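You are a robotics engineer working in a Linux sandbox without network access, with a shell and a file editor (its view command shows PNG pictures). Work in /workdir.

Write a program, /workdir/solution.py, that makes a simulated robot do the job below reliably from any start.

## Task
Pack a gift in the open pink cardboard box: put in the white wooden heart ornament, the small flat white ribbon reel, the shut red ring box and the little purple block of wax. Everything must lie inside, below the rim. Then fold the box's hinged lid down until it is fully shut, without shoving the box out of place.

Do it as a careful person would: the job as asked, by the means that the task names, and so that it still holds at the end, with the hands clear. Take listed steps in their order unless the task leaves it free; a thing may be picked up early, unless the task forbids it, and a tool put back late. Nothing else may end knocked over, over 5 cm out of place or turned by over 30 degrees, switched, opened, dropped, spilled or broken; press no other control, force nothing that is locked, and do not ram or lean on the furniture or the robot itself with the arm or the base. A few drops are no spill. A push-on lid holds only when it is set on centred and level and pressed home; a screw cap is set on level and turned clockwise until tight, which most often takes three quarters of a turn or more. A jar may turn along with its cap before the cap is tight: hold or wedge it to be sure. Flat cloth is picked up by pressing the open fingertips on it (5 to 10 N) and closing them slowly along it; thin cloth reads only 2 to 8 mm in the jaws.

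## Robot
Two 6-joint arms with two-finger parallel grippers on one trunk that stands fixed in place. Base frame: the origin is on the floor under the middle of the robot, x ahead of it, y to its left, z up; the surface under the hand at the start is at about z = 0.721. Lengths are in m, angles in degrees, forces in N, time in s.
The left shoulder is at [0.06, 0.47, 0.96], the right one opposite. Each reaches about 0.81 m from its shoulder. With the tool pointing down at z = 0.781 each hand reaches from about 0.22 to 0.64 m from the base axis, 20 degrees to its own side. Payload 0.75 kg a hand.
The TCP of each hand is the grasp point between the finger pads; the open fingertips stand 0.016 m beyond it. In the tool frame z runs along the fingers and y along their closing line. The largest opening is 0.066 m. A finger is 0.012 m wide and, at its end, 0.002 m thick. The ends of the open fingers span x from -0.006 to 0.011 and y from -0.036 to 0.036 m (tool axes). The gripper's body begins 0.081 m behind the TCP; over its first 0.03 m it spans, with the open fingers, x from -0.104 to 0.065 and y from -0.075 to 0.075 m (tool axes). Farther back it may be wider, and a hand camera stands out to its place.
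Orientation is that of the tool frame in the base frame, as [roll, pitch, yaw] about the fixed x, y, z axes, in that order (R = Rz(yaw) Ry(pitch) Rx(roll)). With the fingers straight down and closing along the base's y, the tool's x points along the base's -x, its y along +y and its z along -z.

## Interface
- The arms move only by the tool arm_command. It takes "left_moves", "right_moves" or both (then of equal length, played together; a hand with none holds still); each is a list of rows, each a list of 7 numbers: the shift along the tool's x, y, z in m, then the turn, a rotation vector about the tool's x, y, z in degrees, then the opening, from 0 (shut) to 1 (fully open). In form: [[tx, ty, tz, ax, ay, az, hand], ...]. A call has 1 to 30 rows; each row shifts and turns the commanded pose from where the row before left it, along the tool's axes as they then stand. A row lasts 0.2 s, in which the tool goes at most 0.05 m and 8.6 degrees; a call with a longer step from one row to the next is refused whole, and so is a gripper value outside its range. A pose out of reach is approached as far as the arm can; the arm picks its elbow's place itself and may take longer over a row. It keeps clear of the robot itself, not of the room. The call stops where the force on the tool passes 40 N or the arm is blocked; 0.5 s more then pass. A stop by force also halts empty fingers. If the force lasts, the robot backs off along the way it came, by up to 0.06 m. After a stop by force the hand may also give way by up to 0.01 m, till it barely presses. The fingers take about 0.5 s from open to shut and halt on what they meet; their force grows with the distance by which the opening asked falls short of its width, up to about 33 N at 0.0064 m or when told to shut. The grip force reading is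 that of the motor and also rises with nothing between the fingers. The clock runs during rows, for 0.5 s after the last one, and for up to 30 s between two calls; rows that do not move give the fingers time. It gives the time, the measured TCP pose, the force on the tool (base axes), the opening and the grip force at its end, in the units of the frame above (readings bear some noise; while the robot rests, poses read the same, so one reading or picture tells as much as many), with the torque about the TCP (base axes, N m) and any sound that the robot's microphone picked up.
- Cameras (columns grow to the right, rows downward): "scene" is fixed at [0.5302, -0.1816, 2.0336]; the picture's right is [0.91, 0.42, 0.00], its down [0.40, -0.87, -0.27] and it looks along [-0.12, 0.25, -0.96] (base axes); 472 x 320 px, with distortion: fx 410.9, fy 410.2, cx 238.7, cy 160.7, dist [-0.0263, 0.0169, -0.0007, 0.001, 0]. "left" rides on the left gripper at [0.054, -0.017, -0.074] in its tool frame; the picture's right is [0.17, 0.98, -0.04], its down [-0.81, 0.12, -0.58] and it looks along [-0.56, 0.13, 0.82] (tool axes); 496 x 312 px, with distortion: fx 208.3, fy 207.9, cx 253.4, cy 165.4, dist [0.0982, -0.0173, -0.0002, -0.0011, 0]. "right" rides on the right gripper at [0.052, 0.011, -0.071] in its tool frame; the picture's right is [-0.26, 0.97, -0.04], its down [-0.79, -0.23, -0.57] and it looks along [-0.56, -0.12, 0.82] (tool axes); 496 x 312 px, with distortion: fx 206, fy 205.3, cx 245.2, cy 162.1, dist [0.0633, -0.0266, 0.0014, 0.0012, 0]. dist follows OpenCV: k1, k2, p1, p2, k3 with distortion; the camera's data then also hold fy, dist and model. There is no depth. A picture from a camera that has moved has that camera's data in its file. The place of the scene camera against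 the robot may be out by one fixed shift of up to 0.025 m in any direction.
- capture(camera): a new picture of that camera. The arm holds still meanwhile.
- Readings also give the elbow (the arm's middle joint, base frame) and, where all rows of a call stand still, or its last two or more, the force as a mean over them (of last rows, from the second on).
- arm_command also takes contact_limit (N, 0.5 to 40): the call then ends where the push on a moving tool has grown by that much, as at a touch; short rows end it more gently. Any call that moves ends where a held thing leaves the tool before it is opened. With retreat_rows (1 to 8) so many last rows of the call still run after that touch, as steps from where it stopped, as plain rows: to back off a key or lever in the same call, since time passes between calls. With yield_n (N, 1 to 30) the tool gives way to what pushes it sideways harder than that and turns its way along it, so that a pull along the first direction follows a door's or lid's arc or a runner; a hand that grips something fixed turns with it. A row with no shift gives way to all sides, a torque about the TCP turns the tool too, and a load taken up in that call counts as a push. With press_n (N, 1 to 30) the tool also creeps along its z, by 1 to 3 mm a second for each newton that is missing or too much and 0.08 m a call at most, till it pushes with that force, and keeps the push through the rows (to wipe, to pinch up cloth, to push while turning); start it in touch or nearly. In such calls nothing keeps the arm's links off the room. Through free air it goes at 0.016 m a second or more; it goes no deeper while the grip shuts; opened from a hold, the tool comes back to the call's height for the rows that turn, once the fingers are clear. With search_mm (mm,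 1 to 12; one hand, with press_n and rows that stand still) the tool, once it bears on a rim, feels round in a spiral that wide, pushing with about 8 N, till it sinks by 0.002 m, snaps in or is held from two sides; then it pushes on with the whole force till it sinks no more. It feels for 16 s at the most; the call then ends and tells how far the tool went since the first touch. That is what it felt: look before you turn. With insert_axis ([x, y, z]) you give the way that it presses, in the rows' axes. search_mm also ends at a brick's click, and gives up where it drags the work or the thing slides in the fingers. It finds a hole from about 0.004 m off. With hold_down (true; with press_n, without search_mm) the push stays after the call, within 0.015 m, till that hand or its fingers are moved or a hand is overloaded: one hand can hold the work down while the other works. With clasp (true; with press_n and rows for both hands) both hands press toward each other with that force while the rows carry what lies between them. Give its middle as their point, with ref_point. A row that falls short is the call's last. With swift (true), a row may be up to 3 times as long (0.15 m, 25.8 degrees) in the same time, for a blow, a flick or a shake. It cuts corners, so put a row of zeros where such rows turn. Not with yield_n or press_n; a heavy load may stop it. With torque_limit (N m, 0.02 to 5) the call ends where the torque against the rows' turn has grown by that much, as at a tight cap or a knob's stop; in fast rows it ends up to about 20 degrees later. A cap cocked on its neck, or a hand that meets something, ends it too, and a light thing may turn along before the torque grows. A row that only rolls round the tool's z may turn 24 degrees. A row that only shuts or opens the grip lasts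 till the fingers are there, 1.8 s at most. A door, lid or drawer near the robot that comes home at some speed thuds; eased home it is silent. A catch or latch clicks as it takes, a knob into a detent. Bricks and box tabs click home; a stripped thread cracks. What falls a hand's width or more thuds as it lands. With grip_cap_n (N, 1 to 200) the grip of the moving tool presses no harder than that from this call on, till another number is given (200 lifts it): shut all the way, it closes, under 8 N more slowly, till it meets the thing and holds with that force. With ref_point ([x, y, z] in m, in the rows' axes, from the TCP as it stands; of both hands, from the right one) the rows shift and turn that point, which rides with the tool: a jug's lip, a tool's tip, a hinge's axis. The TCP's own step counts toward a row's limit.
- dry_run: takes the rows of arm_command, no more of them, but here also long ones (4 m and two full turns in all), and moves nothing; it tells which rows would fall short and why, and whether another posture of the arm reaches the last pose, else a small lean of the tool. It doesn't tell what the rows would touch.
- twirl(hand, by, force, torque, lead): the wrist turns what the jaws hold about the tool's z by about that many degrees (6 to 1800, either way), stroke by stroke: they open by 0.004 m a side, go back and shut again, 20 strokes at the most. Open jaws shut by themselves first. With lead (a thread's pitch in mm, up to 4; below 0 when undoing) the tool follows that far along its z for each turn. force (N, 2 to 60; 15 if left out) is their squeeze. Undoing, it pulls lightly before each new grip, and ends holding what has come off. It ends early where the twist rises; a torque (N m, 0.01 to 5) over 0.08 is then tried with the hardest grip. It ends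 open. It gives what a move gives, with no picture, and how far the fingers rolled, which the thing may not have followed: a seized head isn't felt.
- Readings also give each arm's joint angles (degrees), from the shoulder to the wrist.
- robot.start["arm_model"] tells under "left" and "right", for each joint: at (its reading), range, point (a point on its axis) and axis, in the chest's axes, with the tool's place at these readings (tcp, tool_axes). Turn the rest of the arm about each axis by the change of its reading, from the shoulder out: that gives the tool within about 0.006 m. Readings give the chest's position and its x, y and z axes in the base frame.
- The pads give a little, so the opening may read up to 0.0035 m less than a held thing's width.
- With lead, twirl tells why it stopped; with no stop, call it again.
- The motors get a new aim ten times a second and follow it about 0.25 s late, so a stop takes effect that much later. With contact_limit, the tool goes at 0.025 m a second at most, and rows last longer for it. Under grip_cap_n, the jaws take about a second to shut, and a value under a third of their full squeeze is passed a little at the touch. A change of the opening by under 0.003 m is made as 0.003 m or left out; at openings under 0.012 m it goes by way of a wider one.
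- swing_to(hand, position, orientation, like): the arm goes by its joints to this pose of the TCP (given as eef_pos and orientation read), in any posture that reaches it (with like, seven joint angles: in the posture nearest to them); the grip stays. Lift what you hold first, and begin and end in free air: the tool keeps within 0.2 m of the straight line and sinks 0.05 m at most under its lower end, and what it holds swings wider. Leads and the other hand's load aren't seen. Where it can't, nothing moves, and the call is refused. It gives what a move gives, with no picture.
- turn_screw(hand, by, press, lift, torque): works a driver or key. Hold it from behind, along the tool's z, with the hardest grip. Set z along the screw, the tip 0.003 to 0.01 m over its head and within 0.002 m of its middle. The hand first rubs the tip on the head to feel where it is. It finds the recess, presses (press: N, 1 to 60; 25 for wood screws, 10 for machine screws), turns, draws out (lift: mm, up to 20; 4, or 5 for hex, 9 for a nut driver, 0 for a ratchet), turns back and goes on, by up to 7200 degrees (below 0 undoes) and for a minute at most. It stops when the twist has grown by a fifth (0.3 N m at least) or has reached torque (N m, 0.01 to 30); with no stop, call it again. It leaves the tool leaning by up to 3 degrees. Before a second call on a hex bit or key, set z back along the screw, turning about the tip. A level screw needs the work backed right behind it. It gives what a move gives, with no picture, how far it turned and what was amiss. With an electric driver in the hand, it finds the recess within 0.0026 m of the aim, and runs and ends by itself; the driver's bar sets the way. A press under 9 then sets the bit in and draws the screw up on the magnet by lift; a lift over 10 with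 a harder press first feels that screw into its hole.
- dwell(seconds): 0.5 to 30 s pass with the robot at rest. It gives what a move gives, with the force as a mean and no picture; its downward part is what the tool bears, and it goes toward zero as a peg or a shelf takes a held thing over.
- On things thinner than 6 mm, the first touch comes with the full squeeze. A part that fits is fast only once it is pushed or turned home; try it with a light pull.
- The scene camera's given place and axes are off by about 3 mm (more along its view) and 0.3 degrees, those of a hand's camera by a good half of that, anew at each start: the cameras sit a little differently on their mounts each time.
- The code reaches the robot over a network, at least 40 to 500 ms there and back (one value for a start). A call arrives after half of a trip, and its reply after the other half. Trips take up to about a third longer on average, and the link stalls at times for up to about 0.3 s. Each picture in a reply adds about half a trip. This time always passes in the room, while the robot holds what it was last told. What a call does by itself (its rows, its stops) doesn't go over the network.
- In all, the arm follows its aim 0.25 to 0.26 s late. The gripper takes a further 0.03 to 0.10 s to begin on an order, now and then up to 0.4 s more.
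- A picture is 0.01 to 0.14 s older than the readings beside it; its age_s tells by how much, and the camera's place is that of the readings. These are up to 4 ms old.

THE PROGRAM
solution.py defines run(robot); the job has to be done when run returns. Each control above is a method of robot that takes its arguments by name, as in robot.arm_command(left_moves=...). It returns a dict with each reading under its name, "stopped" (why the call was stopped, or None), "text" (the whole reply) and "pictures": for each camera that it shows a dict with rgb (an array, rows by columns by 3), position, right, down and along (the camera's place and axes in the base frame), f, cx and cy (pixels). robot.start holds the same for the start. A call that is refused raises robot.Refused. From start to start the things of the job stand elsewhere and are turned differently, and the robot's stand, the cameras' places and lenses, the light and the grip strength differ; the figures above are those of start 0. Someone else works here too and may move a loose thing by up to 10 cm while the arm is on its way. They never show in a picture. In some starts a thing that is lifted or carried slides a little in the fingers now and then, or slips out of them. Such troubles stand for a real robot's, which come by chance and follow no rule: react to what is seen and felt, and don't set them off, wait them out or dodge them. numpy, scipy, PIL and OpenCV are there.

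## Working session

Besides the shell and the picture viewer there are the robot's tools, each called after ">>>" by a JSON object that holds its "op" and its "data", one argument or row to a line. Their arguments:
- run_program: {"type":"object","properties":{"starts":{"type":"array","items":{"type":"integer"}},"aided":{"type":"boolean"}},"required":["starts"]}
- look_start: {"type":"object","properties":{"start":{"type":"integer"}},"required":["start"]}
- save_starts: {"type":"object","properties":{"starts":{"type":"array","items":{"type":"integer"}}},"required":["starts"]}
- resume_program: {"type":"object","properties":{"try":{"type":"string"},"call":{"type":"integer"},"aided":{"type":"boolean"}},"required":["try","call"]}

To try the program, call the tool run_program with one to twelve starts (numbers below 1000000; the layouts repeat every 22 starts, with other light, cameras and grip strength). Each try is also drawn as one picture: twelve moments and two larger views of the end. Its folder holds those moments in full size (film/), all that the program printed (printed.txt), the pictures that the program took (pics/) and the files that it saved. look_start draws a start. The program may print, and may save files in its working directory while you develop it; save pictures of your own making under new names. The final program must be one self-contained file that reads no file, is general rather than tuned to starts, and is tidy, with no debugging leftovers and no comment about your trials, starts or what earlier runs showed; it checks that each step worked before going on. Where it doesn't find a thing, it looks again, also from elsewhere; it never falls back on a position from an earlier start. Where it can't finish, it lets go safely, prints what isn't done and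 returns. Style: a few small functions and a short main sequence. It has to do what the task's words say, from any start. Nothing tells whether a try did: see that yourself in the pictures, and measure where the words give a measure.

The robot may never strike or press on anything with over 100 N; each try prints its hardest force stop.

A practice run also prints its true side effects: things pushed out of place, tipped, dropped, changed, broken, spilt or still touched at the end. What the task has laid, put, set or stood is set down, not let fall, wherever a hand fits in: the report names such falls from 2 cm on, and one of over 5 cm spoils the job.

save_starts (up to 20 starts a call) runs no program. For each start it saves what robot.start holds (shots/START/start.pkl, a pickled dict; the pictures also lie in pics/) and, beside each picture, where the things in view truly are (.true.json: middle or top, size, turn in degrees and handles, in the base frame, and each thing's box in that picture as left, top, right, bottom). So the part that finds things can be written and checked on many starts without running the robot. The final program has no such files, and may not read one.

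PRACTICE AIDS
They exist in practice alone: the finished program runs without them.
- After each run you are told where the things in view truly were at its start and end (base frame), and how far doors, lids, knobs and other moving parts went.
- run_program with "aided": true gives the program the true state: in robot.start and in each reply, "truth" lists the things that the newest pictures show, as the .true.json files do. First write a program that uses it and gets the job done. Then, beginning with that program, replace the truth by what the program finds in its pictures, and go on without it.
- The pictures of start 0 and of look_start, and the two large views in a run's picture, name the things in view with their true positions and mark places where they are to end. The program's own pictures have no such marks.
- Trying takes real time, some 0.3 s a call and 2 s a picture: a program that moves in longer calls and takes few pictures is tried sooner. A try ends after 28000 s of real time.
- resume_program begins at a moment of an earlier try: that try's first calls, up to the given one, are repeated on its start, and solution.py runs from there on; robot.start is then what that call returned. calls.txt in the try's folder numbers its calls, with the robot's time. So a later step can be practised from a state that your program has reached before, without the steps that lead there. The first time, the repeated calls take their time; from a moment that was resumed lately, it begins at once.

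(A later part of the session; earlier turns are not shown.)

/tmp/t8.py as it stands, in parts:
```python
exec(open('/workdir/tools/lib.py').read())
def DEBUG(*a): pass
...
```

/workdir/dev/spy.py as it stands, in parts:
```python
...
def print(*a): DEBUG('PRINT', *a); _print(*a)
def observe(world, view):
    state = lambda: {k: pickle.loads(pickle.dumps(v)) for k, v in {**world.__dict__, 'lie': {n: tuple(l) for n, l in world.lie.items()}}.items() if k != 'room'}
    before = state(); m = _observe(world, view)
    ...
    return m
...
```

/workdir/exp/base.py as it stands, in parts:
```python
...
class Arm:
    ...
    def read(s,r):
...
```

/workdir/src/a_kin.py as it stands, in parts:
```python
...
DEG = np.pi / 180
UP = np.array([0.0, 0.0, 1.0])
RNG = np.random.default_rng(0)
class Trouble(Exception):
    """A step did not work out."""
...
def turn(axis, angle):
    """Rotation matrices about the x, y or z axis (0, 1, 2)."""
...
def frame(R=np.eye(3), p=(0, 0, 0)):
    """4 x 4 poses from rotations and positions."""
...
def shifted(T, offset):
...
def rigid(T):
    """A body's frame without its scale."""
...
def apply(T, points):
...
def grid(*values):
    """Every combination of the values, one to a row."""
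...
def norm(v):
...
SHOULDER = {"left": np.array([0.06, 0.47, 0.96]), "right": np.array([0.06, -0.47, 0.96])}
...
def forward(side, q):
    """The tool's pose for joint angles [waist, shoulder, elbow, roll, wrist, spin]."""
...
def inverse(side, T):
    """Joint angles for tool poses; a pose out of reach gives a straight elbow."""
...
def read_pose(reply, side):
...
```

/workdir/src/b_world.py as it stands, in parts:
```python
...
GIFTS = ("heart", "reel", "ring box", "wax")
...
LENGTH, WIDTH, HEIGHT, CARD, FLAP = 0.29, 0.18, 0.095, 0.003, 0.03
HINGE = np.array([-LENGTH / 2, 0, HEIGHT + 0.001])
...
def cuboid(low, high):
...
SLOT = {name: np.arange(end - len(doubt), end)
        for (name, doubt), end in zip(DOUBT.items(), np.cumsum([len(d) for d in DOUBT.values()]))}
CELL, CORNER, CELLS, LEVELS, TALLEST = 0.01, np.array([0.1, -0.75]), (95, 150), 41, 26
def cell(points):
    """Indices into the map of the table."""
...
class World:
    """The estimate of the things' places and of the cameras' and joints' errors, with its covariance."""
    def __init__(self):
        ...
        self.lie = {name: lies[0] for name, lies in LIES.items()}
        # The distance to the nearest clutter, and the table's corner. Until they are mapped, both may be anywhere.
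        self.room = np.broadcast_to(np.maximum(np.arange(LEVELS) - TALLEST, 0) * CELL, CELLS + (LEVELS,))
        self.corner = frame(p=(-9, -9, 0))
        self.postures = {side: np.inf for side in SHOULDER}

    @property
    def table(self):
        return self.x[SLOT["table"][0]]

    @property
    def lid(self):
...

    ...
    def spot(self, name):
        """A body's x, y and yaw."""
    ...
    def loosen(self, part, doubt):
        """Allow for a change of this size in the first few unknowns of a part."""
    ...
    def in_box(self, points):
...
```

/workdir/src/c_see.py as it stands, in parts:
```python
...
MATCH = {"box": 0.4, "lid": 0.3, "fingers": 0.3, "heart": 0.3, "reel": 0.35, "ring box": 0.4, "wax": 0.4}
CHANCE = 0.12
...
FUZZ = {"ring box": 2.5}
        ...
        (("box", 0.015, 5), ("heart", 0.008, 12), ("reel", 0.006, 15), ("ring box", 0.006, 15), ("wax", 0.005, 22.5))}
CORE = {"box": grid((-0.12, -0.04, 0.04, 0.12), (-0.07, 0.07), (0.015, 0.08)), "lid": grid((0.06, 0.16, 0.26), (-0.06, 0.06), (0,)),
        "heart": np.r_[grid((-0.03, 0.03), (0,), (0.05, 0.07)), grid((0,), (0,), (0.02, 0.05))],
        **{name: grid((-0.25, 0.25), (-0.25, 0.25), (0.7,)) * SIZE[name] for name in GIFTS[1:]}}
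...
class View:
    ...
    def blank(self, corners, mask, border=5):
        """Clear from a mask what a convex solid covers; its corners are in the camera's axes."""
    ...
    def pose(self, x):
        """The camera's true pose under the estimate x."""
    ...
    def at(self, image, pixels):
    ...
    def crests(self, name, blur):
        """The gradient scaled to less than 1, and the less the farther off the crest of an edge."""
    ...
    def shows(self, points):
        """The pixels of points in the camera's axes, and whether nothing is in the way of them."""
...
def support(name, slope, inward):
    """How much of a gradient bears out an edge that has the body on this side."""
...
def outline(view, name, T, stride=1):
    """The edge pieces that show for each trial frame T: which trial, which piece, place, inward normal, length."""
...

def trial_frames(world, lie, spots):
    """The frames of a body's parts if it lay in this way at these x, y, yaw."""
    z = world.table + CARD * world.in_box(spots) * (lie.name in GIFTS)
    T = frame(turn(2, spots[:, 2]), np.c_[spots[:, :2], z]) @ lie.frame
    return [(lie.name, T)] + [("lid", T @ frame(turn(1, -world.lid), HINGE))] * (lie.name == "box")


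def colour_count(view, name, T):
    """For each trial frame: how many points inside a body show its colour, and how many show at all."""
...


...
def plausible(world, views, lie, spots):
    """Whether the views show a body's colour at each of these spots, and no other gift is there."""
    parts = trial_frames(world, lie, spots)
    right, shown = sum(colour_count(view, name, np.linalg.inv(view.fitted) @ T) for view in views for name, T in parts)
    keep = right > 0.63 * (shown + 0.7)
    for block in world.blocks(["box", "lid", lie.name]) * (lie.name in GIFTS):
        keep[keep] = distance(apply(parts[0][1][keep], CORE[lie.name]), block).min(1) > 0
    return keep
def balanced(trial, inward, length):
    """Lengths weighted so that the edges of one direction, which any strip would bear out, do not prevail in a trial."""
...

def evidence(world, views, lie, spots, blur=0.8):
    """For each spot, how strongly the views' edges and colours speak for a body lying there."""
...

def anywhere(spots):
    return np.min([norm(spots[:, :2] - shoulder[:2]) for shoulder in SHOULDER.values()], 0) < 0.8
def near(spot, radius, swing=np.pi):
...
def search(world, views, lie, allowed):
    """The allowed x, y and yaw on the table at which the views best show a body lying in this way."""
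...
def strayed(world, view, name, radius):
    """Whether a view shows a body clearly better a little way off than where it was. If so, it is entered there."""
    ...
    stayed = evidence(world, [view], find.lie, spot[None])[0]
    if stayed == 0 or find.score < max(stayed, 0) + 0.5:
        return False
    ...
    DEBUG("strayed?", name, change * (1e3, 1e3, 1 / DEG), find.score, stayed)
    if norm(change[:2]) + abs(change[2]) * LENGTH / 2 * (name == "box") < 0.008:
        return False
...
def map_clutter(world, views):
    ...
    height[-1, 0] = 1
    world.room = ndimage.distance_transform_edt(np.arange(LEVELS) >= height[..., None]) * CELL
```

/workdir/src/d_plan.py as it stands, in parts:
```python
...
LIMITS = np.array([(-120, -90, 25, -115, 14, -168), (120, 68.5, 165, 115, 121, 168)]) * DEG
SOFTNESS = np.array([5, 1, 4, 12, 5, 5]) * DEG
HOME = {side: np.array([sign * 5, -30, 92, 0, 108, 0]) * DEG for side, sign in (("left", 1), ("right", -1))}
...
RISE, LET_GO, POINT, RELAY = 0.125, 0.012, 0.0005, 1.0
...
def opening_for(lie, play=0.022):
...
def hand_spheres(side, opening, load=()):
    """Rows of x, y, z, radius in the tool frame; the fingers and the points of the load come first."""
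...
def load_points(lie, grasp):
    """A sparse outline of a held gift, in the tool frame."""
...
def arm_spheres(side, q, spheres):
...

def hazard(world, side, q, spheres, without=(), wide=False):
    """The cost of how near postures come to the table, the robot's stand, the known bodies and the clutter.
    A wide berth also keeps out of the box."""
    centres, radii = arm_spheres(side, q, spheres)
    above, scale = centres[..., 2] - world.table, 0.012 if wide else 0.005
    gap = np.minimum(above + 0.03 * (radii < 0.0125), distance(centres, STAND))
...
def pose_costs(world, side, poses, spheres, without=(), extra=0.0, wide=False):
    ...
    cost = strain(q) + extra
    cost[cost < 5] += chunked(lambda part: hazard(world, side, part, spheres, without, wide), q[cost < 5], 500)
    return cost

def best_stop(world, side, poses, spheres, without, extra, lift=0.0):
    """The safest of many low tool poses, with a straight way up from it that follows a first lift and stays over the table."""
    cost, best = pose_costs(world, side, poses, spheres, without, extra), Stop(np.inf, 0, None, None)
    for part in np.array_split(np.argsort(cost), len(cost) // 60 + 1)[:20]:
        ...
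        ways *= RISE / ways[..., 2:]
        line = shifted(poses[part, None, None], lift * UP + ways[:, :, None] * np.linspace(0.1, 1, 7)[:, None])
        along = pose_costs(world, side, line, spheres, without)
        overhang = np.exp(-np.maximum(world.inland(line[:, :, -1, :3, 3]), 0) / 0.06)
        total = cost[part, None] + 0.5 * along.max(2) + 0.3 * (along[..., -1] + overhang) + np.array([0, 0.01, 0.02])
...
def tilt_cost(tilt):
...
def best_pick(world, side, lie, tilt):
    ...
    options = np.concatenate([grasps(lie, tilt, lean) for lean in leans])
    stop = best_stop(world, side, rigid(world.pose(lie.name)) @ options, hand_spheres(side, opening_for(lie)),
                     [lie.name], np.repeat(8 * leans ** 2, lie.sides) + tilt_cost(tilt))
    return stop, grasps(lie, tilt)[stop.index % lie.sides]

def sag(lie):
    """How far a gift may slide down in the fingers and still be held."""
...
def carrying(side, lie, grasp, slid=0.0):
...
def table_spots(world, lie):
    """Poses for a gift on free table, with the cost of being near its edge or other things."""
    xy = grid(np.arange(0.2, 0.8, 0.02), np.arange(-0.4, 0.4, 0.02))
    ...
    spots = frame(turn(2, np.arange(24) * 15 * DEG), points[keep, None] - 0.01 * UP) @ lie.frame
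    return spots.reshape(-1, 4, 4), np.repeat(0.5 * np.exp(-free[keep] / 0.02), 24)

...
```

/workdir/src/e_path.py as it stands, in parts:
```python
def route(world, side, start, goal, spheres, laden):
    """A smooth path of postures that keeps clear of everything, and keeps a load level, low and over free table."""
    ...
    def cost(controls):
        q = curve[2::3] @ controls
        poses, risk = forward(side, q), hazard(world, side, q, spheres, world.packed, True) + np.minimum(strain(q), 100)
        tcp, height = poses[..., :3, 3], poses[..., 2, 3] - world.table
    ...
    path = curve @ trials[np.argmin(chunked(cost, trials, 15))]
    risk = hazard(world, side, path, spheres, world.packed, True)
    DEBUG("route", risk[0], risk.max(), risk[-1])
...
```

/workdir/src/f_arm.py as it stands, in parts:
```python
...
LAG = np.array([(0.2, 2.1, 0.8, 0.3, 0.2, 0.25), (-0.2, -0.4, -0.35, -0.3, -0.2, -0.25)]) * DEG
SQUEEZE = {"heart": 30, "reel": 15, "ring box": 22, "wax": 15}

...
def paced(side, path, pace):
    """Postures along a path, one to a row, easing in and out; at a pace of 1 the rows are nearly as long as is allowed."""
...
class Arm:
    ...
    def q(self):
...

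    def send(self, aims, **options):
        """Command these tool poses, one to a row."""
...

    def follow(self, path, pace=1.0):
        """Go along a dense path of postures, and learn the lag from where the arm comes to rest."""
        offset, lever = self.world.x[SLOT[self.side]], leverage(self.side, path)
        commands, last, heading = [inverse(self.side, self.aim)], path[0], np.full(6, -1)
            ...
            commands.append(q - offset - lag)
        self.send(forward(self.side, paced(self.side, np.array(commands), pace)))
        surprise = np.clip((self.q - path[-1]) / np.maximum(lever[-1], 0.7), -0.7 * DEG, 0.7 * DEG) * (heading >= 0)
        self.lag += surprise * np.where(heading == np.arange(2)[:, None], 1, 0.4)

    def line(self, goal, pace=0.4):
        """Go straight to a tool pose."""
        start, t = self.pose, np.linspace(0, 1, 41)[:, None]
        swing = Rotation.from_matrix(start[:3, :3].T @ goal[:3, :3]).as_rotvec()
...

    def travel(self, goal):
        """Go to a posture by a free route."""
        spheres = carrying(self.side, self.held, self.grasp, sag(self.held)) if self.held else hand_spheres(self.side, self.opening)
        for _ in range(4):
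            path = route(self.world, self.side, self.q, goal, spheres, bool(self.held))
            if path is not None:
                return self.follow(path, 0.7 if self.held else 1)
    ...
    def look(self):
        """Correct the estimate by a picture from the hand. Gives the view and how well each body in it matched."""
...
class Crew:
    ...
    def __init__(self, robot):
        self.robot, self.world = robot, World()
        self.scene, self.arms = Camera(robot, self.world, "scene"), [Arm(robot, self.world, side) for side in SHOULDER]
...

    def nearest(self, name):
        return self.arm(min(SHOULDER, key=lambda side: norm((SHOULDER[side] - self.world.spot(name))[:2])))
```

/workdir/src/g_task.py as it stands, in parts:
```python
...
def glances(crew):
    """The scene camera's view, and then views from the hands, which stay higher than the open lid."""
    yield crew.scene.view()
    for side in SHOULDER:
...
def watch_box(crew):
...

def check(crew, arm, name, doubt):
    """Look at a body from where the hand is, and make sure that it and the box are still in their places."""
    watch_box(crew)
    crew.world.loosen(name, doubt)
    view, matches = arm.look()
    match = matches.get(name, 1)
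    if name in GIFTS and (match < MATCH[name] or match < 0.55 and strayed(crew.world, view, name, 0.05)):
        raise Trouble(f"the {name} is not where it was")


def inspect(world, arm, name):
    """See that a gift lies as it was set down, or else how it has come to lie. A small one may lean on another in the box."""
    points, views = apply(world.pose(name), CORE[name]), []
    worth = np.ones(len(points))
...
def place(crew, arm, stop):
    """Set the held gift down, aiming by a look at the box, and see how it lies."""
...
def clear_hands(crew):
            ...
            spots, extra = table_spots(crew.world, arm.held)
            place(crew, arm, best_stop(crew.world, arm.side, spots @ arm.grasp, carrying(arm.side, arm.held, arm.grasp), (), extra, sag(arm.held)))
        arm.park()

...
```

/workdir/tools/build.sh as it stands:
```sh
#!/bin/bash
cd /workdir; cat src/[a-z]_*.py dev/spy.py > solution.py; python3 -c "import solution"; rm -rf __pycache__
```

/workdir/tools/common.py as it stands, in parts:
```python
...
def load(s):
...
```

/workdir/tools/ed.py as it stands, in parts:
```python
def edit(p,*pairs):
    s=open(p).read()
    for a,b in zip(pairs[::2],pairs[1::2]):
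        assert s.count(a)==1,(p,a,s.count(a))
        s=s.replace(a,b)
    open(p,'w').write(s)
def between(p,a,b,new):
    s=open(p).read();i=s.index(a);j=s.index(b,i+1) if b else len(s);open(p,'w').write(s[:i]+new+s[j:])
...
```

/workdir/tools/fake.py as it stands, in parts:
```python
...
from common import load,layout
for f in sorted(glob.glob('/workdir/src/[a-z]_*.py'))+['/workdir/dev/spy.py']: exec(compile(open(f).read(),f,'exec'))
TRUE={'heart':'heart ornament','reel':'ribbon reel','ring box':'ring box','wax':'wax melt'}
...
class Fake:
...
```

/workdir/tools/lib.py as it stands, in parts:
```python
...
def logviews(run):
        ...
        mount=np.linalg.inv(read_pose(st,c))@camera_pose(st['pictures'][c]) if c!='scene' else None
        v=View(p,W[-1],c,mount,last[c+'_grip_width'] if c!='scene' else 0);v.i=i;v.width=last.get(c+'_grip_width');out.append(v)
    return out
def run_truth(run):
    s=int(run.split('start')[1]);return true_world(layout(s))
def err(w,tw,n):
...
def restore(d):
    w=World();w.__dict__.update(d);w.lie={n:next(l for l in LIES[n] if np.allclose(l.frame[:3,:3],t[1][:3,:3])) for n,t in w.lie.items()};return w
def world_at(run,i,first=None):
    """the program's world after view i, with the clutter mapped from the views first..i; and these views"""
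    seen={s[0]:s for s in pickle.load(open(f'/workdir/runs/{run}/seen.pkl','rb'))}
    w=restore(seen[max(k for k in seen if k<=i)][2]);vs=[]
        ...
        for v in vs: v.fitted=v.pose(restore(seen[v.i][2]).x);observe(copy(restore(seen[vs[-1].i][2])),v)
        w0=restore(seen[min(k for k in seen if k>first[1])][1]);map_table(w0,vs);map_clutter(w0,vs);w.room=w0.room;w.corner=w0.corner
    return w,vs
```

View /workdir/view/a.png

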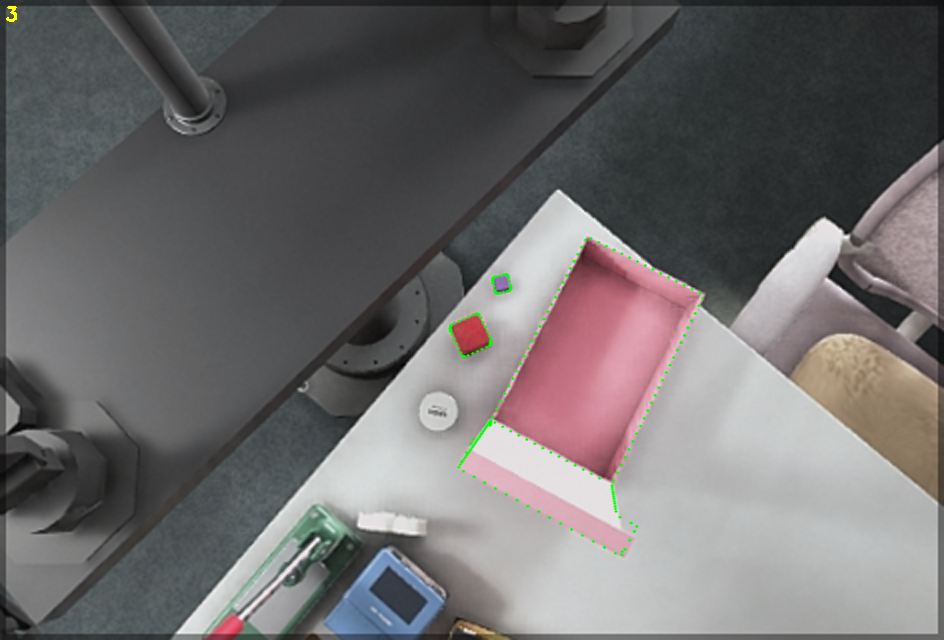

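```bash
cd /workdir && for f in runs/01[5678]_start*/notes.txt; do grep -h -A1 "strayed" $f | grep -B1 PRINT | grep strayed | sed "s|^|$(basename $(dirname $f)) |"; done
```

```text
015_start6 [80] strayed? heart [22.41 41.06  0.36] 4.77 3.01
015_start6 [105] strayed? heart [23.35 40.55 -1.06] 5.01 2.72
015_start6 [130] strayed? heart [22.9  41.11  0.43] 4.22 2.73
016_start0 [167] strayed? reel [  4.66 -14.8  -16.51] 3.91 0.206
016_start11 [109] strayed? box [ 0.8  -6.14  0.83] 2.07 -2.96
017_start6 [57] strayed? heart [ 50.49 -23.21   1.23] 3.62 -3.87
017_start6 [252] strayed? heart [ 16.34 -13.33  -2.35] 4.17 1.73
017_start6 [331] strayed? heart [16.49 10.55  0.8 ] 6.67 1.68
017_start6 [355] strayed? heart [33.89 -4.3   0.92] 5.04 2.94
018_start14 [32] strayed? box [-2.7   9.61 -0.11] 5.13 4.61
018_start14 [89] strayed? box [-2.87 10.28  0.32] 5.13 4.36
018_start14 [129] strayed? box [-2.51 10.41  0.15] 5.61 4.42
018_start14 [151] strayed? box [-2.9  10.55  0.21] 5.77 4.37
018_start14 [174] strayed? box [-1.9   9.73 -0.34] 5.46 4.55
018_start14 [195] strayed? box [-2.13  9.99 -0.62] 4.82 4.29
018_start14 [218] strayed? box [-2.65  9.5  -0.27] 5.16 4.38
018_start14 [241] strayed? box [-3.11  9.55  0.18] 5.72 4.45
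018_start7 [76] strayed? heart [ 8.15 -7.59 -0.04] 2 0.0944
018_start7 [104] strayed? heart [-30.13  28.87   1.44] 3.08 -0.0891
018_start7 [194] strayed? box [-4.51 -7.37 -0.33] 4.17 2.58
018_start7 [195] strayed? box [-3.53 -7.6   0.71] 4.16 3.5
018_start7 [198] strayed? box [ 8.28 16.63 -0.32] 9.03 3.95
```

```bash
cd /workdir && grep -n "PRINT\|plan \|TRUE.*hear" runs/018_start7/notes.txt | cut -c1-110 | head -24; grep "^\[7[3-6]\]\|^\[10[1-4]\]\|^\[13[0-3]\]" runs/018_start7/notes.txt | grep -v route | cut -c1-120; python3 /tmp/v3.py 018_start7 73 76 104 132 z=1.3
```

```text
1:[1] TRUE hear 469 -269 764 -156 0; box 559 -14 770 -33 0; ribb 350 86 729 158 0; ring 350 -28 732 -40 0; wax
28:[21] plan heart right 0.157 0.269 0
34:[31] TRUE hear 469 -270 885 -157 1
36:[33] TRUE hear 380 -163 924 135 0
39:[36] TRUE hear 381 -165 913 135 0
40:[37] TRUE hear 382 -165 805 135 1
41:[38] TRUE hear 381 -164 793 135 0
43:[39] TRUE hear 380 -163 784 135 0
45:[40] TRUE hear 380 -164 773 135 1
47:[41] TRUE hear 380 -164 764 135 1
52:[45] plan heart left 0.171 0.244 40
56:[49] PRINT Trouble: the heart is not where it was
84:[69] plan heart left 0.208 0.21 40
90:[76] PRINT Trouble: the heart is not where it was
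118:[97] plan heart left 0.215 0.218 40
125:[104] PRINT Trouble: the heart is not where it was
153:[126] plan heart left 0.208 0.238 40
160:[137] TRUE hear 383 -162 764 135 1
162:[138] TRUE hear 379 -162 886 135 1
164:[140] TRUE hear 585 56 935 163 2
167:[143] TRUE hear 585 56 913 163 1
168:[144] TRUE hear 621 46 800 163 1
169:[145] TRUE hear 626 45 796 163 1
171:[146] TRUE hear 627 44 789 164 1
[73] see l box:0.78 hear:0.66 fing:0.79 lid 104.9
[76] see l box:0.63 hear:0.39 lid 104.9
[76] strayed? heart [ 8.15 -7.59 -0.04] 2 0.0944
[76] PRINT Trouble: the heart is not where it was
[101] see l box:0.77 hear:0.66 fing:0.73 lid 104.9
[103] strayed? box [-0.52  0.78  0.32] 8.79 8.2
[104] see l box:0.62 hear:0.54 lid 104.9
[104] strayed? heart [-30.13  28.87   1.44] 3.08 -0.0891
[104] PRINT Trouble: the heart is not where it was
[130] see l box:0.75 hear:0.67 fing:0.76 lid 104.8
[133] see l box:0.63 hear:0.53 lid 104.9
[133] strayed? heart [-2.13  1.97 -2.18] 2.04 0.157
```

View /workdir/view/a.png

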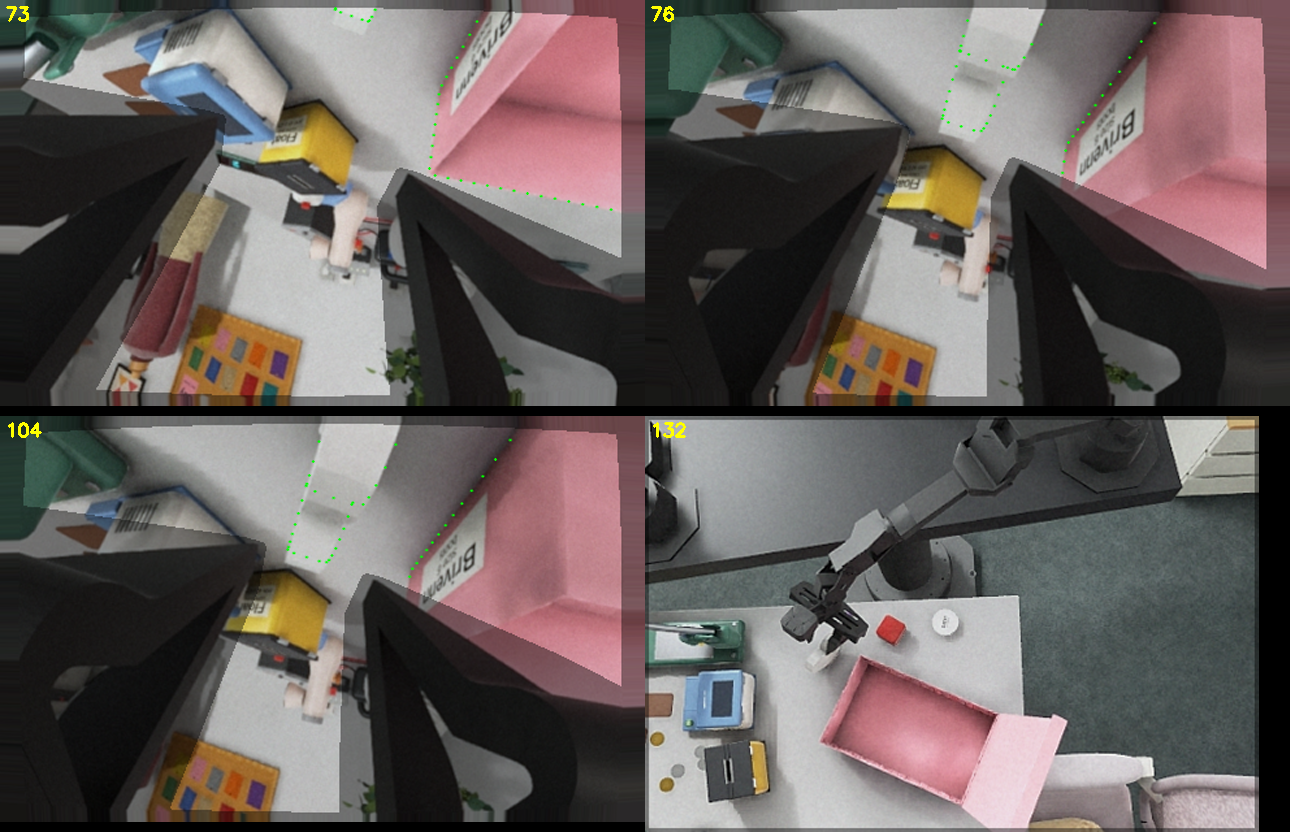

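```bash
cd /workdir && python3 - <<'E'
exec(open('tools/ed.py').read())
edit(C,''', "lid": grid((0.06, 0.16, 0.26), (-0.06, 0.06), (0,)),
''',''',
''',
'''    parts = trial_frames(world, lie, spots)
    right, shown = sum(colour_count(view, name, np.linalg.inv(view.fitted) @ T) for view in views for name, T in parts)
''','''    T = trial_frames(world, lie, spots)
    right, shown = sum(colour_count(view, lie.name, np.linalg.inv(view.fitted) @ T) for view in views)
''','apply(parts[0][1][keep]','apply(T[keep]')
between(C,'def trial_frames','def colour_count','''def trial_frames(world, lie, spots):
    """A body's frames if it lay in this way at these x, y, yaw."""
    z = world.table + CARD * world.in_box(spots) * (lie.name in GIFTS)
    return frame(turn(2, spots[:, 2]), np.c_[spots[:, :2], z]) @ lie.frame


''')
between(C,'def evidence','def anywhere','''def edge_evidence(view, name, T, blur, against):
    """For each trial frame, by how much the support of a body's outline exceeds what speaks against it."""
    trial, _, points, inward, length = outline(view, name, T, 3 if blur > 1 else 1)
    pixels, shown = view.shows(points)
    length = balanced(trial, inward, np.minimum(length, 24) * shown)
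    fit = support(name, view.at(view.crests(name, max(blur, FUZZ.get(name, 0))), pixels), inward) - against[trial]
    return np.bincount(trial, length * fit, len(T)) / np.sqrt(np.bincount(trial, length, len(T)) + 20)


def evidence(world, views, lie, spots, blur=0.8):
    """For each spot, how strongly the views' edges and colours speak for a body lying there."""
    total, frames = np.zeros(len(spots)), trial_frames(world, lie, spots)
    for view in views:
        T = np.linalg.inv(view.fitted) @ frames
        right, inside = colour_count(view, lie.name, T)
        seen = inside > 0
        against = (CHANCE + 0.4 * (inside - right) / (inside + 1))[seen]
        total[seen] += edge_evidence(view, lie.name, T[seen], blur, against)
        if lie.name == "box":
            total[seen] += edge_evidence(view, "lid", T[seen] @ frame(turn(1, -world.lid), HINGE), blur, against) + 0.25 * right[seen]
    return total


''')
E
cat > /tmp/t43.py <<'E'
exec(open('/workdir/tools/lib.py').read())
runs=['018_start14','018_start7','016_start11','018_start4','017_start9','018_start10'][int(sys.argv[1])::2]
for run in runs:
    seen={s[0]:s for s in pickle.load(open(f'/workdir/runs/{run}/seen.pkl','rb'))}
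    idx=[int(l[1:l.index(']')]) for l in open(f'/workdir/runs/{run}/notes.txt') if 'strayed? box' in l];R=[]
    for v in logviews(run):
        if v.i not in idx: continue
        row=[]
        for d in (0,.025,.07):
            w=restore(seen[max(k for k in seen if k<v.i)][2]);v.fitted=v.pose(w.x)
            if w.lid<1.5 or v.i in seen: break
            true=w.spot('box').copy();a=RNG.uniform(0,7);w.x[SLOT['box'][:3]]+=np.array([np.cos(a),np.sin(a),RNG.normal()])*d;spot=w.spot('box')
            f=search(w,[v],w.lie['box'],near(spot,.13,50*DEG));st=evidence(w,[v],f.lie,spot[None])[0]
            row+=[f.score-max(st,0),st,norm((f.spot-true)[:2])*1e3 if f.spot is not None else -1]
        if row: R.append(row)
    R=np.array(R);print(run,len(R))
    print('  still: margin',np.sort(R[:,0])[-4:],'shift',np.sort(R[:,2])[-4:],'none',(R[:,2]<0).sum(),'stayed min',R[:,1].min().round(1))
    for k,t in((3,'25'),(6,'70')): print('  moved',t,'margin',np.sort(R[:,k])[:5],'err',np.sort(R[:,k+2])[-3:])
E
export OMP_NUM_THREADS=1; time (for p in 0 1; do python3 /tmp/t43.py $p > /tmp/o$p.txt 2>&1 & done; wait); cat /tmp/o0.txt /tmp/o1.txt;  (for p in 0 1; do python3 /tmp/t8.py $p > /tmp/o$p.txt 2>&1 & done; wait); cat /tmp/o0.txt /tmp/o1.txt | awk '{print $1,$3,$4,$5,$NF}' | tr '\n' ';'
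```

```text
018_start14 8
  still: margin [0.42 0.48 0.49 0.51] shift [1.01 1.05 1.05 1.27] none 0 stayed min 7.6
  moved 25 margin [7.64 7.85 7.94 8.02 8.09] err [0.98 1.17 1.32]
  moved 70 margin [7.81 7.98 8.06 8.18 8.22] err [25.13 25.42 25.99]
016_start11 20
  still: margin [3.72 4.94 5.49 9.03] shift [67.39 76.97 83.9  95.72] none 0 stayed min -11.8
  moved 25 margin [1.68 1.92 3.43 5.39 6.7 ] err [ 75.56  83.88 126.35]
  moved 70 margin [2.51 3.27 3.54 5.71 7.4 ] err [71.3  78.78 81.05]
017_start9 8
  still: margin [0.93 1.02 4.67 9.17] shift [ 1.85  1.88 46.5  60.56] none 0 stayed min -5.8
  moved 25 margin [4.86 4.9  7.26 7.45 8.  ] err [ 2.11 46.35 59.75]
  moved 70 margin [ 4.84  8.41  9.09 10.84 10.85] err [25.19 25.54 75.5 ]
018_start7 15
  still: margin [2.3  3.42 4.23 5.17] shift [  2.29  74.92  83.84 106.92] none 0 stayed min -8.5
  moved 25 margin [3.33 3.78 4.02 4.19 7.93] err [ 68.87 104.66 120.12]
  moved 70 margin [1.87 3.59 4.29 4.36 8.17] err [ 44.    65.   100.19]
018_start4 7
  still: margin [1.71 2.15 2.16 5.31] shift [ 3.13  3.22 48.55 84.87] none 0 stayed min -15.6
  moved 25 margin [2.42 4.81 5.06 5.21 7.28] err [ 2.97 57.58 84.46]
  moved 70 margin [2.35 5.   9.39 9.42 9.54] err [27.63 55.18 59.94]
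018_start10 4
  still: margin [1.96 1.99 2.05 6.83] shift [ 1.4   1.57  1.57 57.54] none 0 stayed min -11.8
  moved 25 margin [ 7.   11.1  11.16 11.18] err [ 1.96  2.24 58.19]
  moved 70 margin [ 7.08 11.02 11.18 11.25] err [25.61 25.83 81.53]
0 8.4 16 | 1.4s;2 7.7 9 | 1.5s;4 9.2 8 | 1.4s;6 8.7 4 | 1.4s;8 9.3 1 | 1.3s;10 10.5 13 | 1.3s;12 8.6 9 | 1.4s;14 7.4 4 | 1.4s;16 8.9 10 | 1.5s;18 10.1 12 | 1.4s;20 8.7 18 | 1.4s;22 10.0 3 | 1.4s;24 7.6 14 | 1.4s;26 7.1 13 | 1.4s;28 8.1 7 | 1.3s;30 9.5 17 | 1.3s;32 10.0 9 | 1.4s;34 8.4 11 | 1.4s;36 6.4 7 | 1.4s;38 9.3 10 | 1.4s;1 8.4 9 | 1.4s;3 8.9 11 | 1.5s;5 10.8 11 | 1.4s;7 9.8 7 | 1.5s;9 10.2 5 | 1.7s;11 7.1 16 | 1.4s;13 7.1 15 | 1.4s;15 9.6 8 | 1.4s;17 8.8 18 | 1.5s;19 8.0 17 | 1.5s;21 8.1 6 | 1.3s;23 7.7 16 | 1.3s;25 9.4 2 | 1.3s;27 8.9 17 | 1.7s;29 8.4 12 | 1.5s;31 8.4 11 | 1.5s;33 6.5 23 | 1.5s;35 7.8 4 | 1.5s;37 8.5 9 | 1.4s;39 6.9 12 | 1.5s;
real	0m26.166s
user	0m43.181s
sys	0m2.590s
```

```bash
cd /workdir && sed -i 's/w=World();w.__dict__.update(d);/w=World();w.__dict__.update(pickle.loads(pickle.dumps(d)));/' tools/lib.py && sed -i "s/'018_start10'\]/'018_start10','016_start1','016_start2','016_start8','017_start15','017_start16','018_start5']/" /tmp/t43.py && export OMP_NUM_THREADS=1; time (for p in 0 1; do python3 /tmp/t43.py $p > /tmp/o$p.txt 2>&1 & done; wait); cat /tmp/o0.txt /tmp/o1.txt
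```

```text
018_start14 8
  still: margin [0.43 0.44 0.48 0.62] shift [0.92 1.05 1.06 1.52] none 0 stayed min 7.6
  moved 25 margin [7.65 7.86 7.87 7.98 8.13] err [1.16 1.59 1.72]
  moved 70 margin [7.72 7.79 8.   8.03 8.07] err [1.12 1.23 1.46]
016_start11 20
  still: margin [3.2  3.28 3.65 5.11] shift [4.05 4.28 5.39 5.76] none 0 stayed min -1.0
  moved 25 margin [2.09 3.38 3.58 5.22 5.57] err [4.12 4.6  5.22]
  moved 70 margin [2.51 3.18 3.6  5.48 7.54] err [4.34 6.26 6.66]
017_start9 8
  still: margin [0.56 0.66 1.   1.02] shift [1.88 2.05 2.09 2.22] none 0 stayed min 4.3
  moved 25 margin [4.75 6.39 7.49 7.55 8.38] err [1.74 1.8  2.43]
  moved 70 margin [ 4.87  8.44  9.12  9.32 10.79] err [1.52 1.55 1.93]
016_start1 13
  still: margin [1.72 1.83 2.82 3.15] shift [2.69 2.75 3.   3.1 ] none 0 stayed min 6.7
  moved 25 margin [7.36 7.45 8.32 8.67 8.96] err [3.   3.29 3.46]
  moved 70 margin [ 7.83  9.07 10.65 10.73 10.83] err [2.92 2.98 3.17]
016_start8 1
  still: margin [0.6] shift [2.3] none 0 stayed min 8.7
  moved 25 margin [9.18] err [2.07]
  moved 70 margin [9.31] err [1.82]
017_start16 10
  still: margin [2.62 2.71 3.32 3.48] shift [4.36 4.57 4.91 7.07] none 0 stayed min 5.6
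  moved 25 margin [5.25 8.07 8.25 8.8  9.48] err [  5.22   7.17 133.77]
  moved 70 margin [ 6.06  8.49  8.93  9.99 10.14] err [4.32 4.36 7.  ]
018_start7 15
  still: margin [1.62 1.94 5.05 5.07] shift [ 2.32 24.98 29.02 29.86] none 0 stayed min -0.3
  moved 25 margin [3.7  5.   5.12 5.46 6.45] err [ 3.46 28.47 28.55]
  moved 70 margin [3.61 4.49 5.13 7.88 8.27] err [ 2.05 28.72 45.47]
018_start4 7
  still: margin [1.71 1.76 1.79 2.69] shift [2.31 2.41 2.7  3.06] none 0 stayed min 0.7
  moved 25 margin [2.29 5.79 7.3  9.44 9.51] err [ 3.01  3.02 13.1 ]
  moved 70 margin [2.31 3.9  9.37 9.59 9.62] err [2.43 3.03 3.1 ]
018_start10 4
  still: margin [1.94 2.05 2.07 2.34] shift [1.56 1.79 1.95 2.15] none 0 stayed min 4.7
  moved 25 margin [ 7.01  7.99 10.9  11.2 ] err [1.77 1.85 2.83]
  moved 70 margin [ 7.03 11.16 11.21 11.21] err [1.36 1.59 2.17]
016_start2 21
  still: margin [1.5  2.74 2.95 4.61] shift [ 2.61  2.83  5.39 72.03] none 0 stayed min 1.8
  moved 25 margin [2.44 3.26 4.73 5.15 5.29] err [ 2.86  5.15 61.43]
  moved 70 margin [2.52 3.39 3.42 5.02 5.05] err [ 3.98  5.09 74.06]
017_start15 12
  still: margin [2.34 2.68 2.93 4.96] shift [2.45 3.15 3.3  3.59] none 0 stayed min 4.7
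  moved 25 margin [6.3  6.88 7.44 7.74 8.28] err [3.   3.02 3.83]
  moved 70 margin [6.71 7.05 7.16 8.37 8.43] err [3.36 3.56 3.69]
018_start5 5
  still: margin [1.16 1.22 1.35 1.41] shift [1.7  1.72 1.94 4.2 ] none 0 stayed min 4.3
  moved 25 margin [6.   6.34 6.78 7.8  8.47] err [1.57 1.78 1.79]
  moved 70 margin [6.08 6.91 7.07 7.89 8.51] err [1.44 1.44 1.48]
real	0m46.209s
user	1m26.804s
sys	0m3.368s
```

```bash
cd /workdir && grep "^\[19[0-9]\]\|^\[20[0-3]\]" runs/018_start7/notes.txt | grep -v route | cut -c1-120; grep "TRUE.*box" runs/018_start7/notes.txt | cut -c1-100;  python3 /tmp/v3.py 018_start7 194 198 z=1.3
```

```text
[190] grip ring box 0.0472 18.9
[191] TRUE ring 349 -29 854 -40 1
[192] strayed? box [0.88 1.01 0.49] 8.64 7.6
[193] TRUE ring 595 -25 884 20 0
[194] strayed? box [-4.51 -7.37 -0.33] 4.17 2.58
[194] PRINT Trouble: the box has moved
[195] strayed? box [-3.53 -7.6   0.71] 4.16 3.5
[195] PRINT Trouble: the box has moved
[197] TRUE ring 421 98 887 29 1
[198] strayed? box [ 8.28 16.63 -0.32] 9.03 3.95
[198] PRINT Trouble: the box has moved
[200] TRUE ring 421 97 878 29 0
[202] see r lid:0.71 box:0.75 hear:0.68 lid 104.8
[203] TRUE ring 423 104 868 28 0
[1] TRUE hear 469 -269 764 -156 0; box 559 -14 770 -33 0; ribb 350 86 729 158 0; ring 350 -28 732 -4
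```

View /workdir/view/a.png

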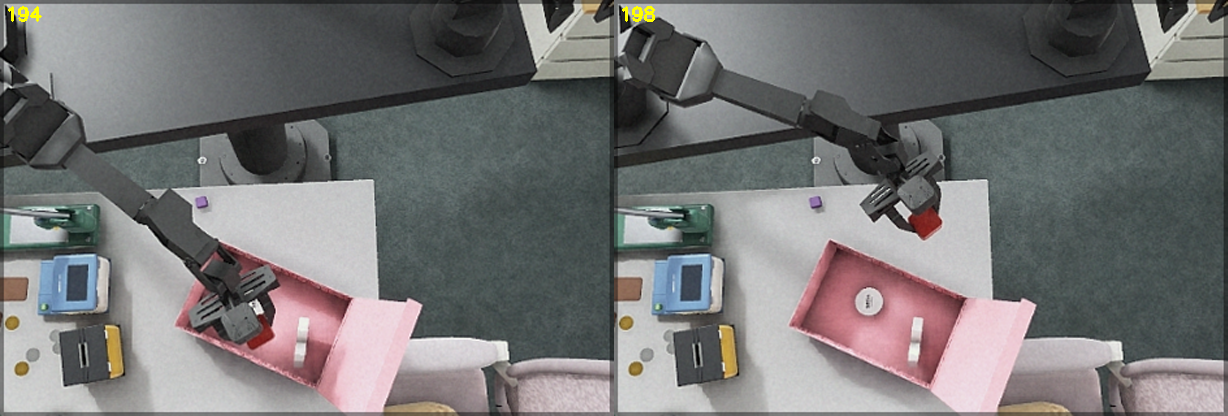

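```bash
cd /workdir && python3 - <<'E'
exec(open('tools/ed.py').read())
edit(F,'''    def travel(self, goal):
        """Go to a posture by a free route."""
        spheres = carrying(self.side, self.held, self.grasp, sag(self.held)) if self.held else hand_spheres(self.side, self.opening)
        for _ in range(4):
            path = route(self.world, self.side, self.q, goal, spheres, bool(self.held))
''','''    def travel(self, goal):
        """Go to a posture by a free route."""
        for _ in range(4):
            path = route(self.world, self.side, self.q, goal, self.spheres, bool(self.held))
''',
'''    def send(self, aims''','''    @property
    def spheres(self):
        return carrying(self.side, self.held, self.grasp, sag(self.held)) if self.held else hand_spheres(self.side, self.opening)

    def send(self, aims''',
'''    def nearest(self, name):''','''    def overview(self):
        """The scene camera's view, without what the arms hide."""
        view = self.scene.view()
        for arm in self.arms:
            centres, radii = arm_spheres(arm.side, arm.q, arm.spheres)
            for centre, radius in zip(apply(np.linalg.inv(view.fitted), centres), radii):
                view.blank(cuboid(centre - radius, centre + radius), view.open, 7)
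        return view

    def nearest(self, name):''',
'''    def follow(self, path, pace=1.0):
        """Go along a dense path of postures, and learn the lag from where the arm comes to rest."""
''','''    def follow(self, path, pace=1.0, stalls=6):
        """Go along a dense path of postures, and learn the lag from where the arm comes to rest.
        With the elbow nearly straight the joints' friction alone can read as a stop by force; then go on, more slowly."""
''',
'''        self.send(forward(self.side, paced(self.side, np.array(commands), pace)))
''','''        try:
            self.send(forward(self.side, paced(self.side, np.array(commands), pace)))
        except Trouble as trouble:
            if "force" not in str(trouble) or self.q[2] > STRAIGHT or not stalls:
                raise
            return self.follow(np.r_[[self.q], path[np.argmin(norm(path - self.q)):]], min(pace, 0.4), stalls - 1)
''',
'SQUEEZE = {','STRAIGHT = 50 * DEG\nSQUEEZE = {')
edit(D,'SOFTNESS = np.array([5, 1, 4, 12, 5, 5])','SOFTNESS = np.array([5, 1, 7, 12, 5, 5])')
s=open(G).read().replace('crew.scene.view()','crew.overview()');open(G,'w').write(s)
s=open('tools/lib.py').read()
s=s.replace("v.i=i;v.width=last.get(c+'_grip_width');out.append(v)","""v.i=i;v.width=last.get(c+'_grip_width');out.append(v)
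        for k in SHOULDER if c=='scene' else ():
            cs,rs=arm_spheres(k,inverse(k,read_pose(last,k)),hand_spheres(k,last[k+'_grip_width']))
            for a,b in zip(apply(np.linalg.inv(v.fitted),cs),rs): v.blank(cuboid(a-b,a+b),v.open,7)""");open('tools/lib.py','w').write(s)
E
sed -i 's/        if row: R.append(row)/        if row: R.append(row);(row[2]>12 or row[5]>12 or row[8]>12) and print("   !",v.i,np.array(row))/; s/^    print(.  still.*/    print("  still shift max",R[:,2].max().round(1),"stayed min",R[:,1].min().round(1),"moved margins",np.sort(R[:,3])[:2],np.sort(R[:,6])[:2])/; /^    for k,t in/d' /tmp/t43.py
export OMP_NUM_THREADS=1; (for p in 0 1; do python3 /tmp/t43.py $p > /tmp/o$p.txt 2>&1 & done; wait); cat /tmp/o0.txt /tmp/o1.txt;python3 /tmp/v3.py 018_start7 194 198 z=1.3
```

```text
018_start14 8
  still shift max 1.6 stayed min 7.1 moved margins [6.44 6.77] [7.36 7.45]
016_start11 20
  still shift max 6.0 stayed min 0.8 moved margins [4.32 5.08] [4.85 5.29]
017_start9 8
  still shift max 2.3 stayed min 7.9 moved margins [7.44 8.24] [8.6  9.23]
016_start1 13
  still shift max 3.2 stayed min 7.6 moved margins [8.73 8.87] [9.09 9.68]
016_start8 1
  still shift max 1.8 stayed min 8.7 moved margins [7.31] [9.29]
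017_start16 10
  still shift max 6.4 stayed min 4.9 moved margins [5.36 6.3 ] [6.42 7.15]
   ! 195 [  0.59   4.27   3.53   4.89  -0.64   3.92   4.92 -10.31 124.78]
018_start7 15
  still shift max 4.1 stayed min 4.1 moved margins [4.89 5.  ] [4.45 4.92]
018_start4 7
  still shift max 3.2 stayed min 3.7 moved margins [4.85 5.81] [4.85 5.67]
018_start10 4
  still shift max 2.0 stayed min 6.2 moved margins [ 7.75 11.03] [ 7.93 11.07]
   ! 133 [ 1.35  4.58  3.22  6.49 -0.5   2.87  3.95 -3.72 13.3 ]
016_start2 21
  still shift max 5.1 stayed min 4.6 moved margins [5.88 5.99] [3.95 5.65]
017_start15 12
  still shift max 4.3 stayed min 5.8 moved margins [5.83 6.46] [7.39 7.56]
018_start5 5
  still shift max 1.8 stayed min 6.6 moved margins [8.08 8.19] [8.18 8.4 ]
```

View /workdir/view/a.png

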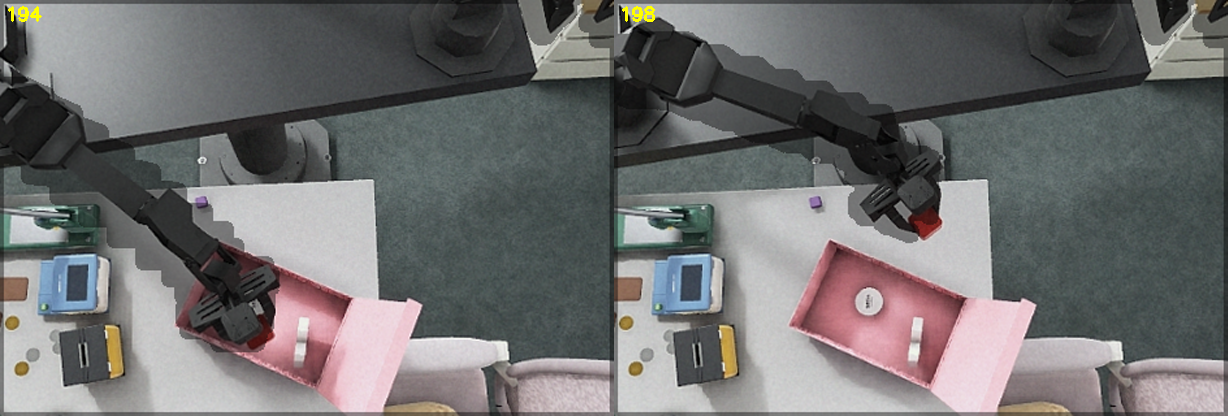

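```bash
cd /workdir && python3 - <<'E'
exec(open('tools/ed.py').read())
edit(C,'max(stayed, 0) + 0.5:','max(stayed, 0) + 1.2:','(name == "box") < 0.008:','(name == "box") < 0.011:',
'''    world.room = ndimage''','''    world.litter = ndimage.uniform_filter(((covered + 0.5) / (bare + covered + 1))[..., 0], 9)
    world.room = ndimage''')
edit(B,'''        # The distance to the nearest clutter, and the table's corner. Until they are mapped, both may be anywhere.
''','''        # The distance to the nearest clutter, the share of the top that is not bare, and the table's corner: none mapped yet.
''','''        self.corner = frame(p=(-9, -9, 0))''','''        self.litter, self.corner = np.ones(CELLS), frame(p=(-9, -9, 0))''')
edit(D,'''def hazard(world, side, q, spheres, without=(), wide=False):
    """The cost of how near postures come''','''def hazard(world, centres, radii, without=(), wide=False):
    """The cost of how near sets of spheres come''','''    centres, radii = arm_spheres(side, q, spheres)
    above''','''    above''','hazard(world, side, part, spheres, without, wide)','hazard(world, *arm_spheres(side, part, spheres), without, wide)',
'''def best_stop(world, side, poses, spheres, without, extra, lift=0.0):
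    """The safest of many low tool poses, with a straight way up from it that follows a first lift and stays over the table."""
''','''def best_stop(world, side, poses, spheres, without, extra, lift=0.0, taken=()):
    """The safest of many low tool poses, with a straight way up from it that follows a first lift, stays over the table
    and sweeps the points that are taken along into nothing."""
''',
'''        line = shifted(poses[part, None, None], lift * UP + ways[:, :, None] * np.linspace(0.1, 1, 7)[:, None])
        along = pose_costs(world, side, line, spheres, without)
''','''        rises = lift * UP + ways[:, :, None] * np.linspace(0.1, 1, 7)[:, None]
        line = shifted(poses[part, None, None], rises)
        along = pose_costs(world, side, line, spheres, without)
        if len(taken):
            sweep = hazard(world, taken + rises[..., None, :], np.full(len(taken), POINT), without)
            along += np.maximum(sweep - sweep[:, :1], 0)
''',
'''    stop = best_stop(world, side, rigid(world.pose(lie.name)) @ options, hand_spheres(side, opening_for(lie)),
                     [lie.name], np.repeat(8 * leans ** 2, lie.sides) + tilt_cost(tilt))
''','''    gift, extra = rigid(world.pose(lie.name)), np.repeat(8 * leans ** 2, lie.sides) + tilt_cost(tilt)
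    stop = best_stop(world, side, gift @ options, hand_spheres(side, opening_for(lie)), [lie.name], extra,
                     taken=load_points(lie, np.linalg.inv(gift)))
''',
'''with the cost of being near its edge or other things."""''','''with the cost of being near its edge, other things or litter."""''',
'np.repeat(0.5 * np.exp(-free[keep] / 0.02), 24)','np.repeat((0.5 * np.exp(-free / 0.02) + world.litter[cell(xy)])[keep], 24)')
edit(E,'hazard(world, side, q, spheres, world.packed, True)','hazard(world, *arm_spheres(side, q, spheres), world.packed, True)',
'hazard(world, side, path, spheres, world.packed, True)','hazard(world, *arm_spheres(side, path, spheres), world.packed, True)')
edit(F,'self.robot, self.world = robot, World()','self.robot, self.world, self.doubted = robot, World(), np.inf')
between(G,'def check','def inspect','''def check(crew, arm, name, doubt):
    """Look at a body from where the hand is, and make sure that it and the box are still in their places.
    A place is not doubted twice, for a survey has borne it out in between."""
    watch_box(crew)
    crew.world.loosen(name, doubt)
    spot, (view, matches) = crew.world.spot(name)[:2], arm.look()
    match = matches.get(name, 1) if name in GIFTS and norm(spot - crew.doubted) > 0.008 else 1
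    if match < MATCH[name] or match < 0.55 and strayed(crew.world, view, name, 0.05):
        crew.doubted = spot
        raise Trouble(f"the {name} is not where it was")


''')
edit(G,'''            place(crew, arm, best_stop(crew.world, arm.side, spots @ arm.grasp, carrying(arm.side, arm.held, arm.grasp), (), extra, sag(arm.held)))
''','''            extra += 0.5 * norm(spots[:, :2, 3] - arm.pose[:2, 3])
            spheres = carrying(arm.side, arm.held, arm.grasp)
            place(crew, arm, best_stop(crew.world, arm.side, spots @ arm.grasp, spheres, (), extra, sag(arm.held)))
''')
s=open('tools/lib.py').read().replace('w.room=w0.room;','w.room=w0.room;w.litter=w0.litter;');open('tools/lib.py','w').write(s)
s=open('dev/spy.py').read().replace("if k != 'room'","if k not in ('room', 'litter')");open('dev/spy.py','w').write(s)
E
bash tools/build.sh; export OMP_NUM_THREADS=1; (for p in 0 1; do (for s in $(seq $p 2 21); do python3 tools/fake.py $s; done) > /tmp/f$p.txt 2>&1 & done; wait); cat /tmp/f0.txt /tmp/f1.txt
```

```text
Still running in the background as job /tmp/bash_jobs.1000/c016a74e779f (pid 4549).
```

```bash
sleep 120; cat /tmp/f0.txt /tmp/f1.txt | sed "s/'//g; s/:1.0//g"
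```

```text
[0] in [heart, reel, ring box, wax] lid -0 t 343 cpu 88 plans []
[2] in [heart, reel, ring box, wax] lid -0 t 457 cpu 104 plans []
[4] in [heart, reel, ring box, wax] lid -0 t 320 cpu 110 plans []
[6] in [heart, reel, ring box, wax] lid -0 t 456 cpu 97 plans []
[8] in [heart, reel, ring box, wax] lid -0 t 411 cpu 110 plans []
[10] in [heart, reel, ring box, wax] lid -0 t 343 cpu 100 plans []
Trouble: the box has moved
[12] in [heart, reel, ring box, wax] lid -0 t 416 cpu 165 plans []
[1] in [heart, reel, ring box, wax] lid -0 t 503 cpu 88 plans [reel left 0.213 1.04 40, wax left 0.142 1.23 20]
[3] in [heart, reel, ring box, wax] lid -0 t 339 cpu 85 plans []
[5] in [heart, reel, ring box, wax] lid -0 t 341 cpu 91 plans []
[7] in [heart, reel, ring box, wax] lid -0 t 400 cpu 98 plans []
[9] in [heart, reel, ring box, wax] lid -0 t 399 cpu 114 plans []
[11] in [heart, reel, ring box, wax] lid -0 t 529 cpu 93 plans [heart right 1.35 0.563 48, wax left 0.161 0.876 20]
[13] in [heart, reel, ring box, wax] lid -0 t 345 cpu 98 plans []
[15] in [heart, reel, ring box, wax] lid -0 t 359 cpu 86 plans []
[17] in [heart, reel, ring box, wax] lid -0 t 352 cpu 91 plans [wax left 0.188 0.746 10]
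[19] in [heart, reel, ring box, wax] lid -0 t 344 cpu 84 plans []
```

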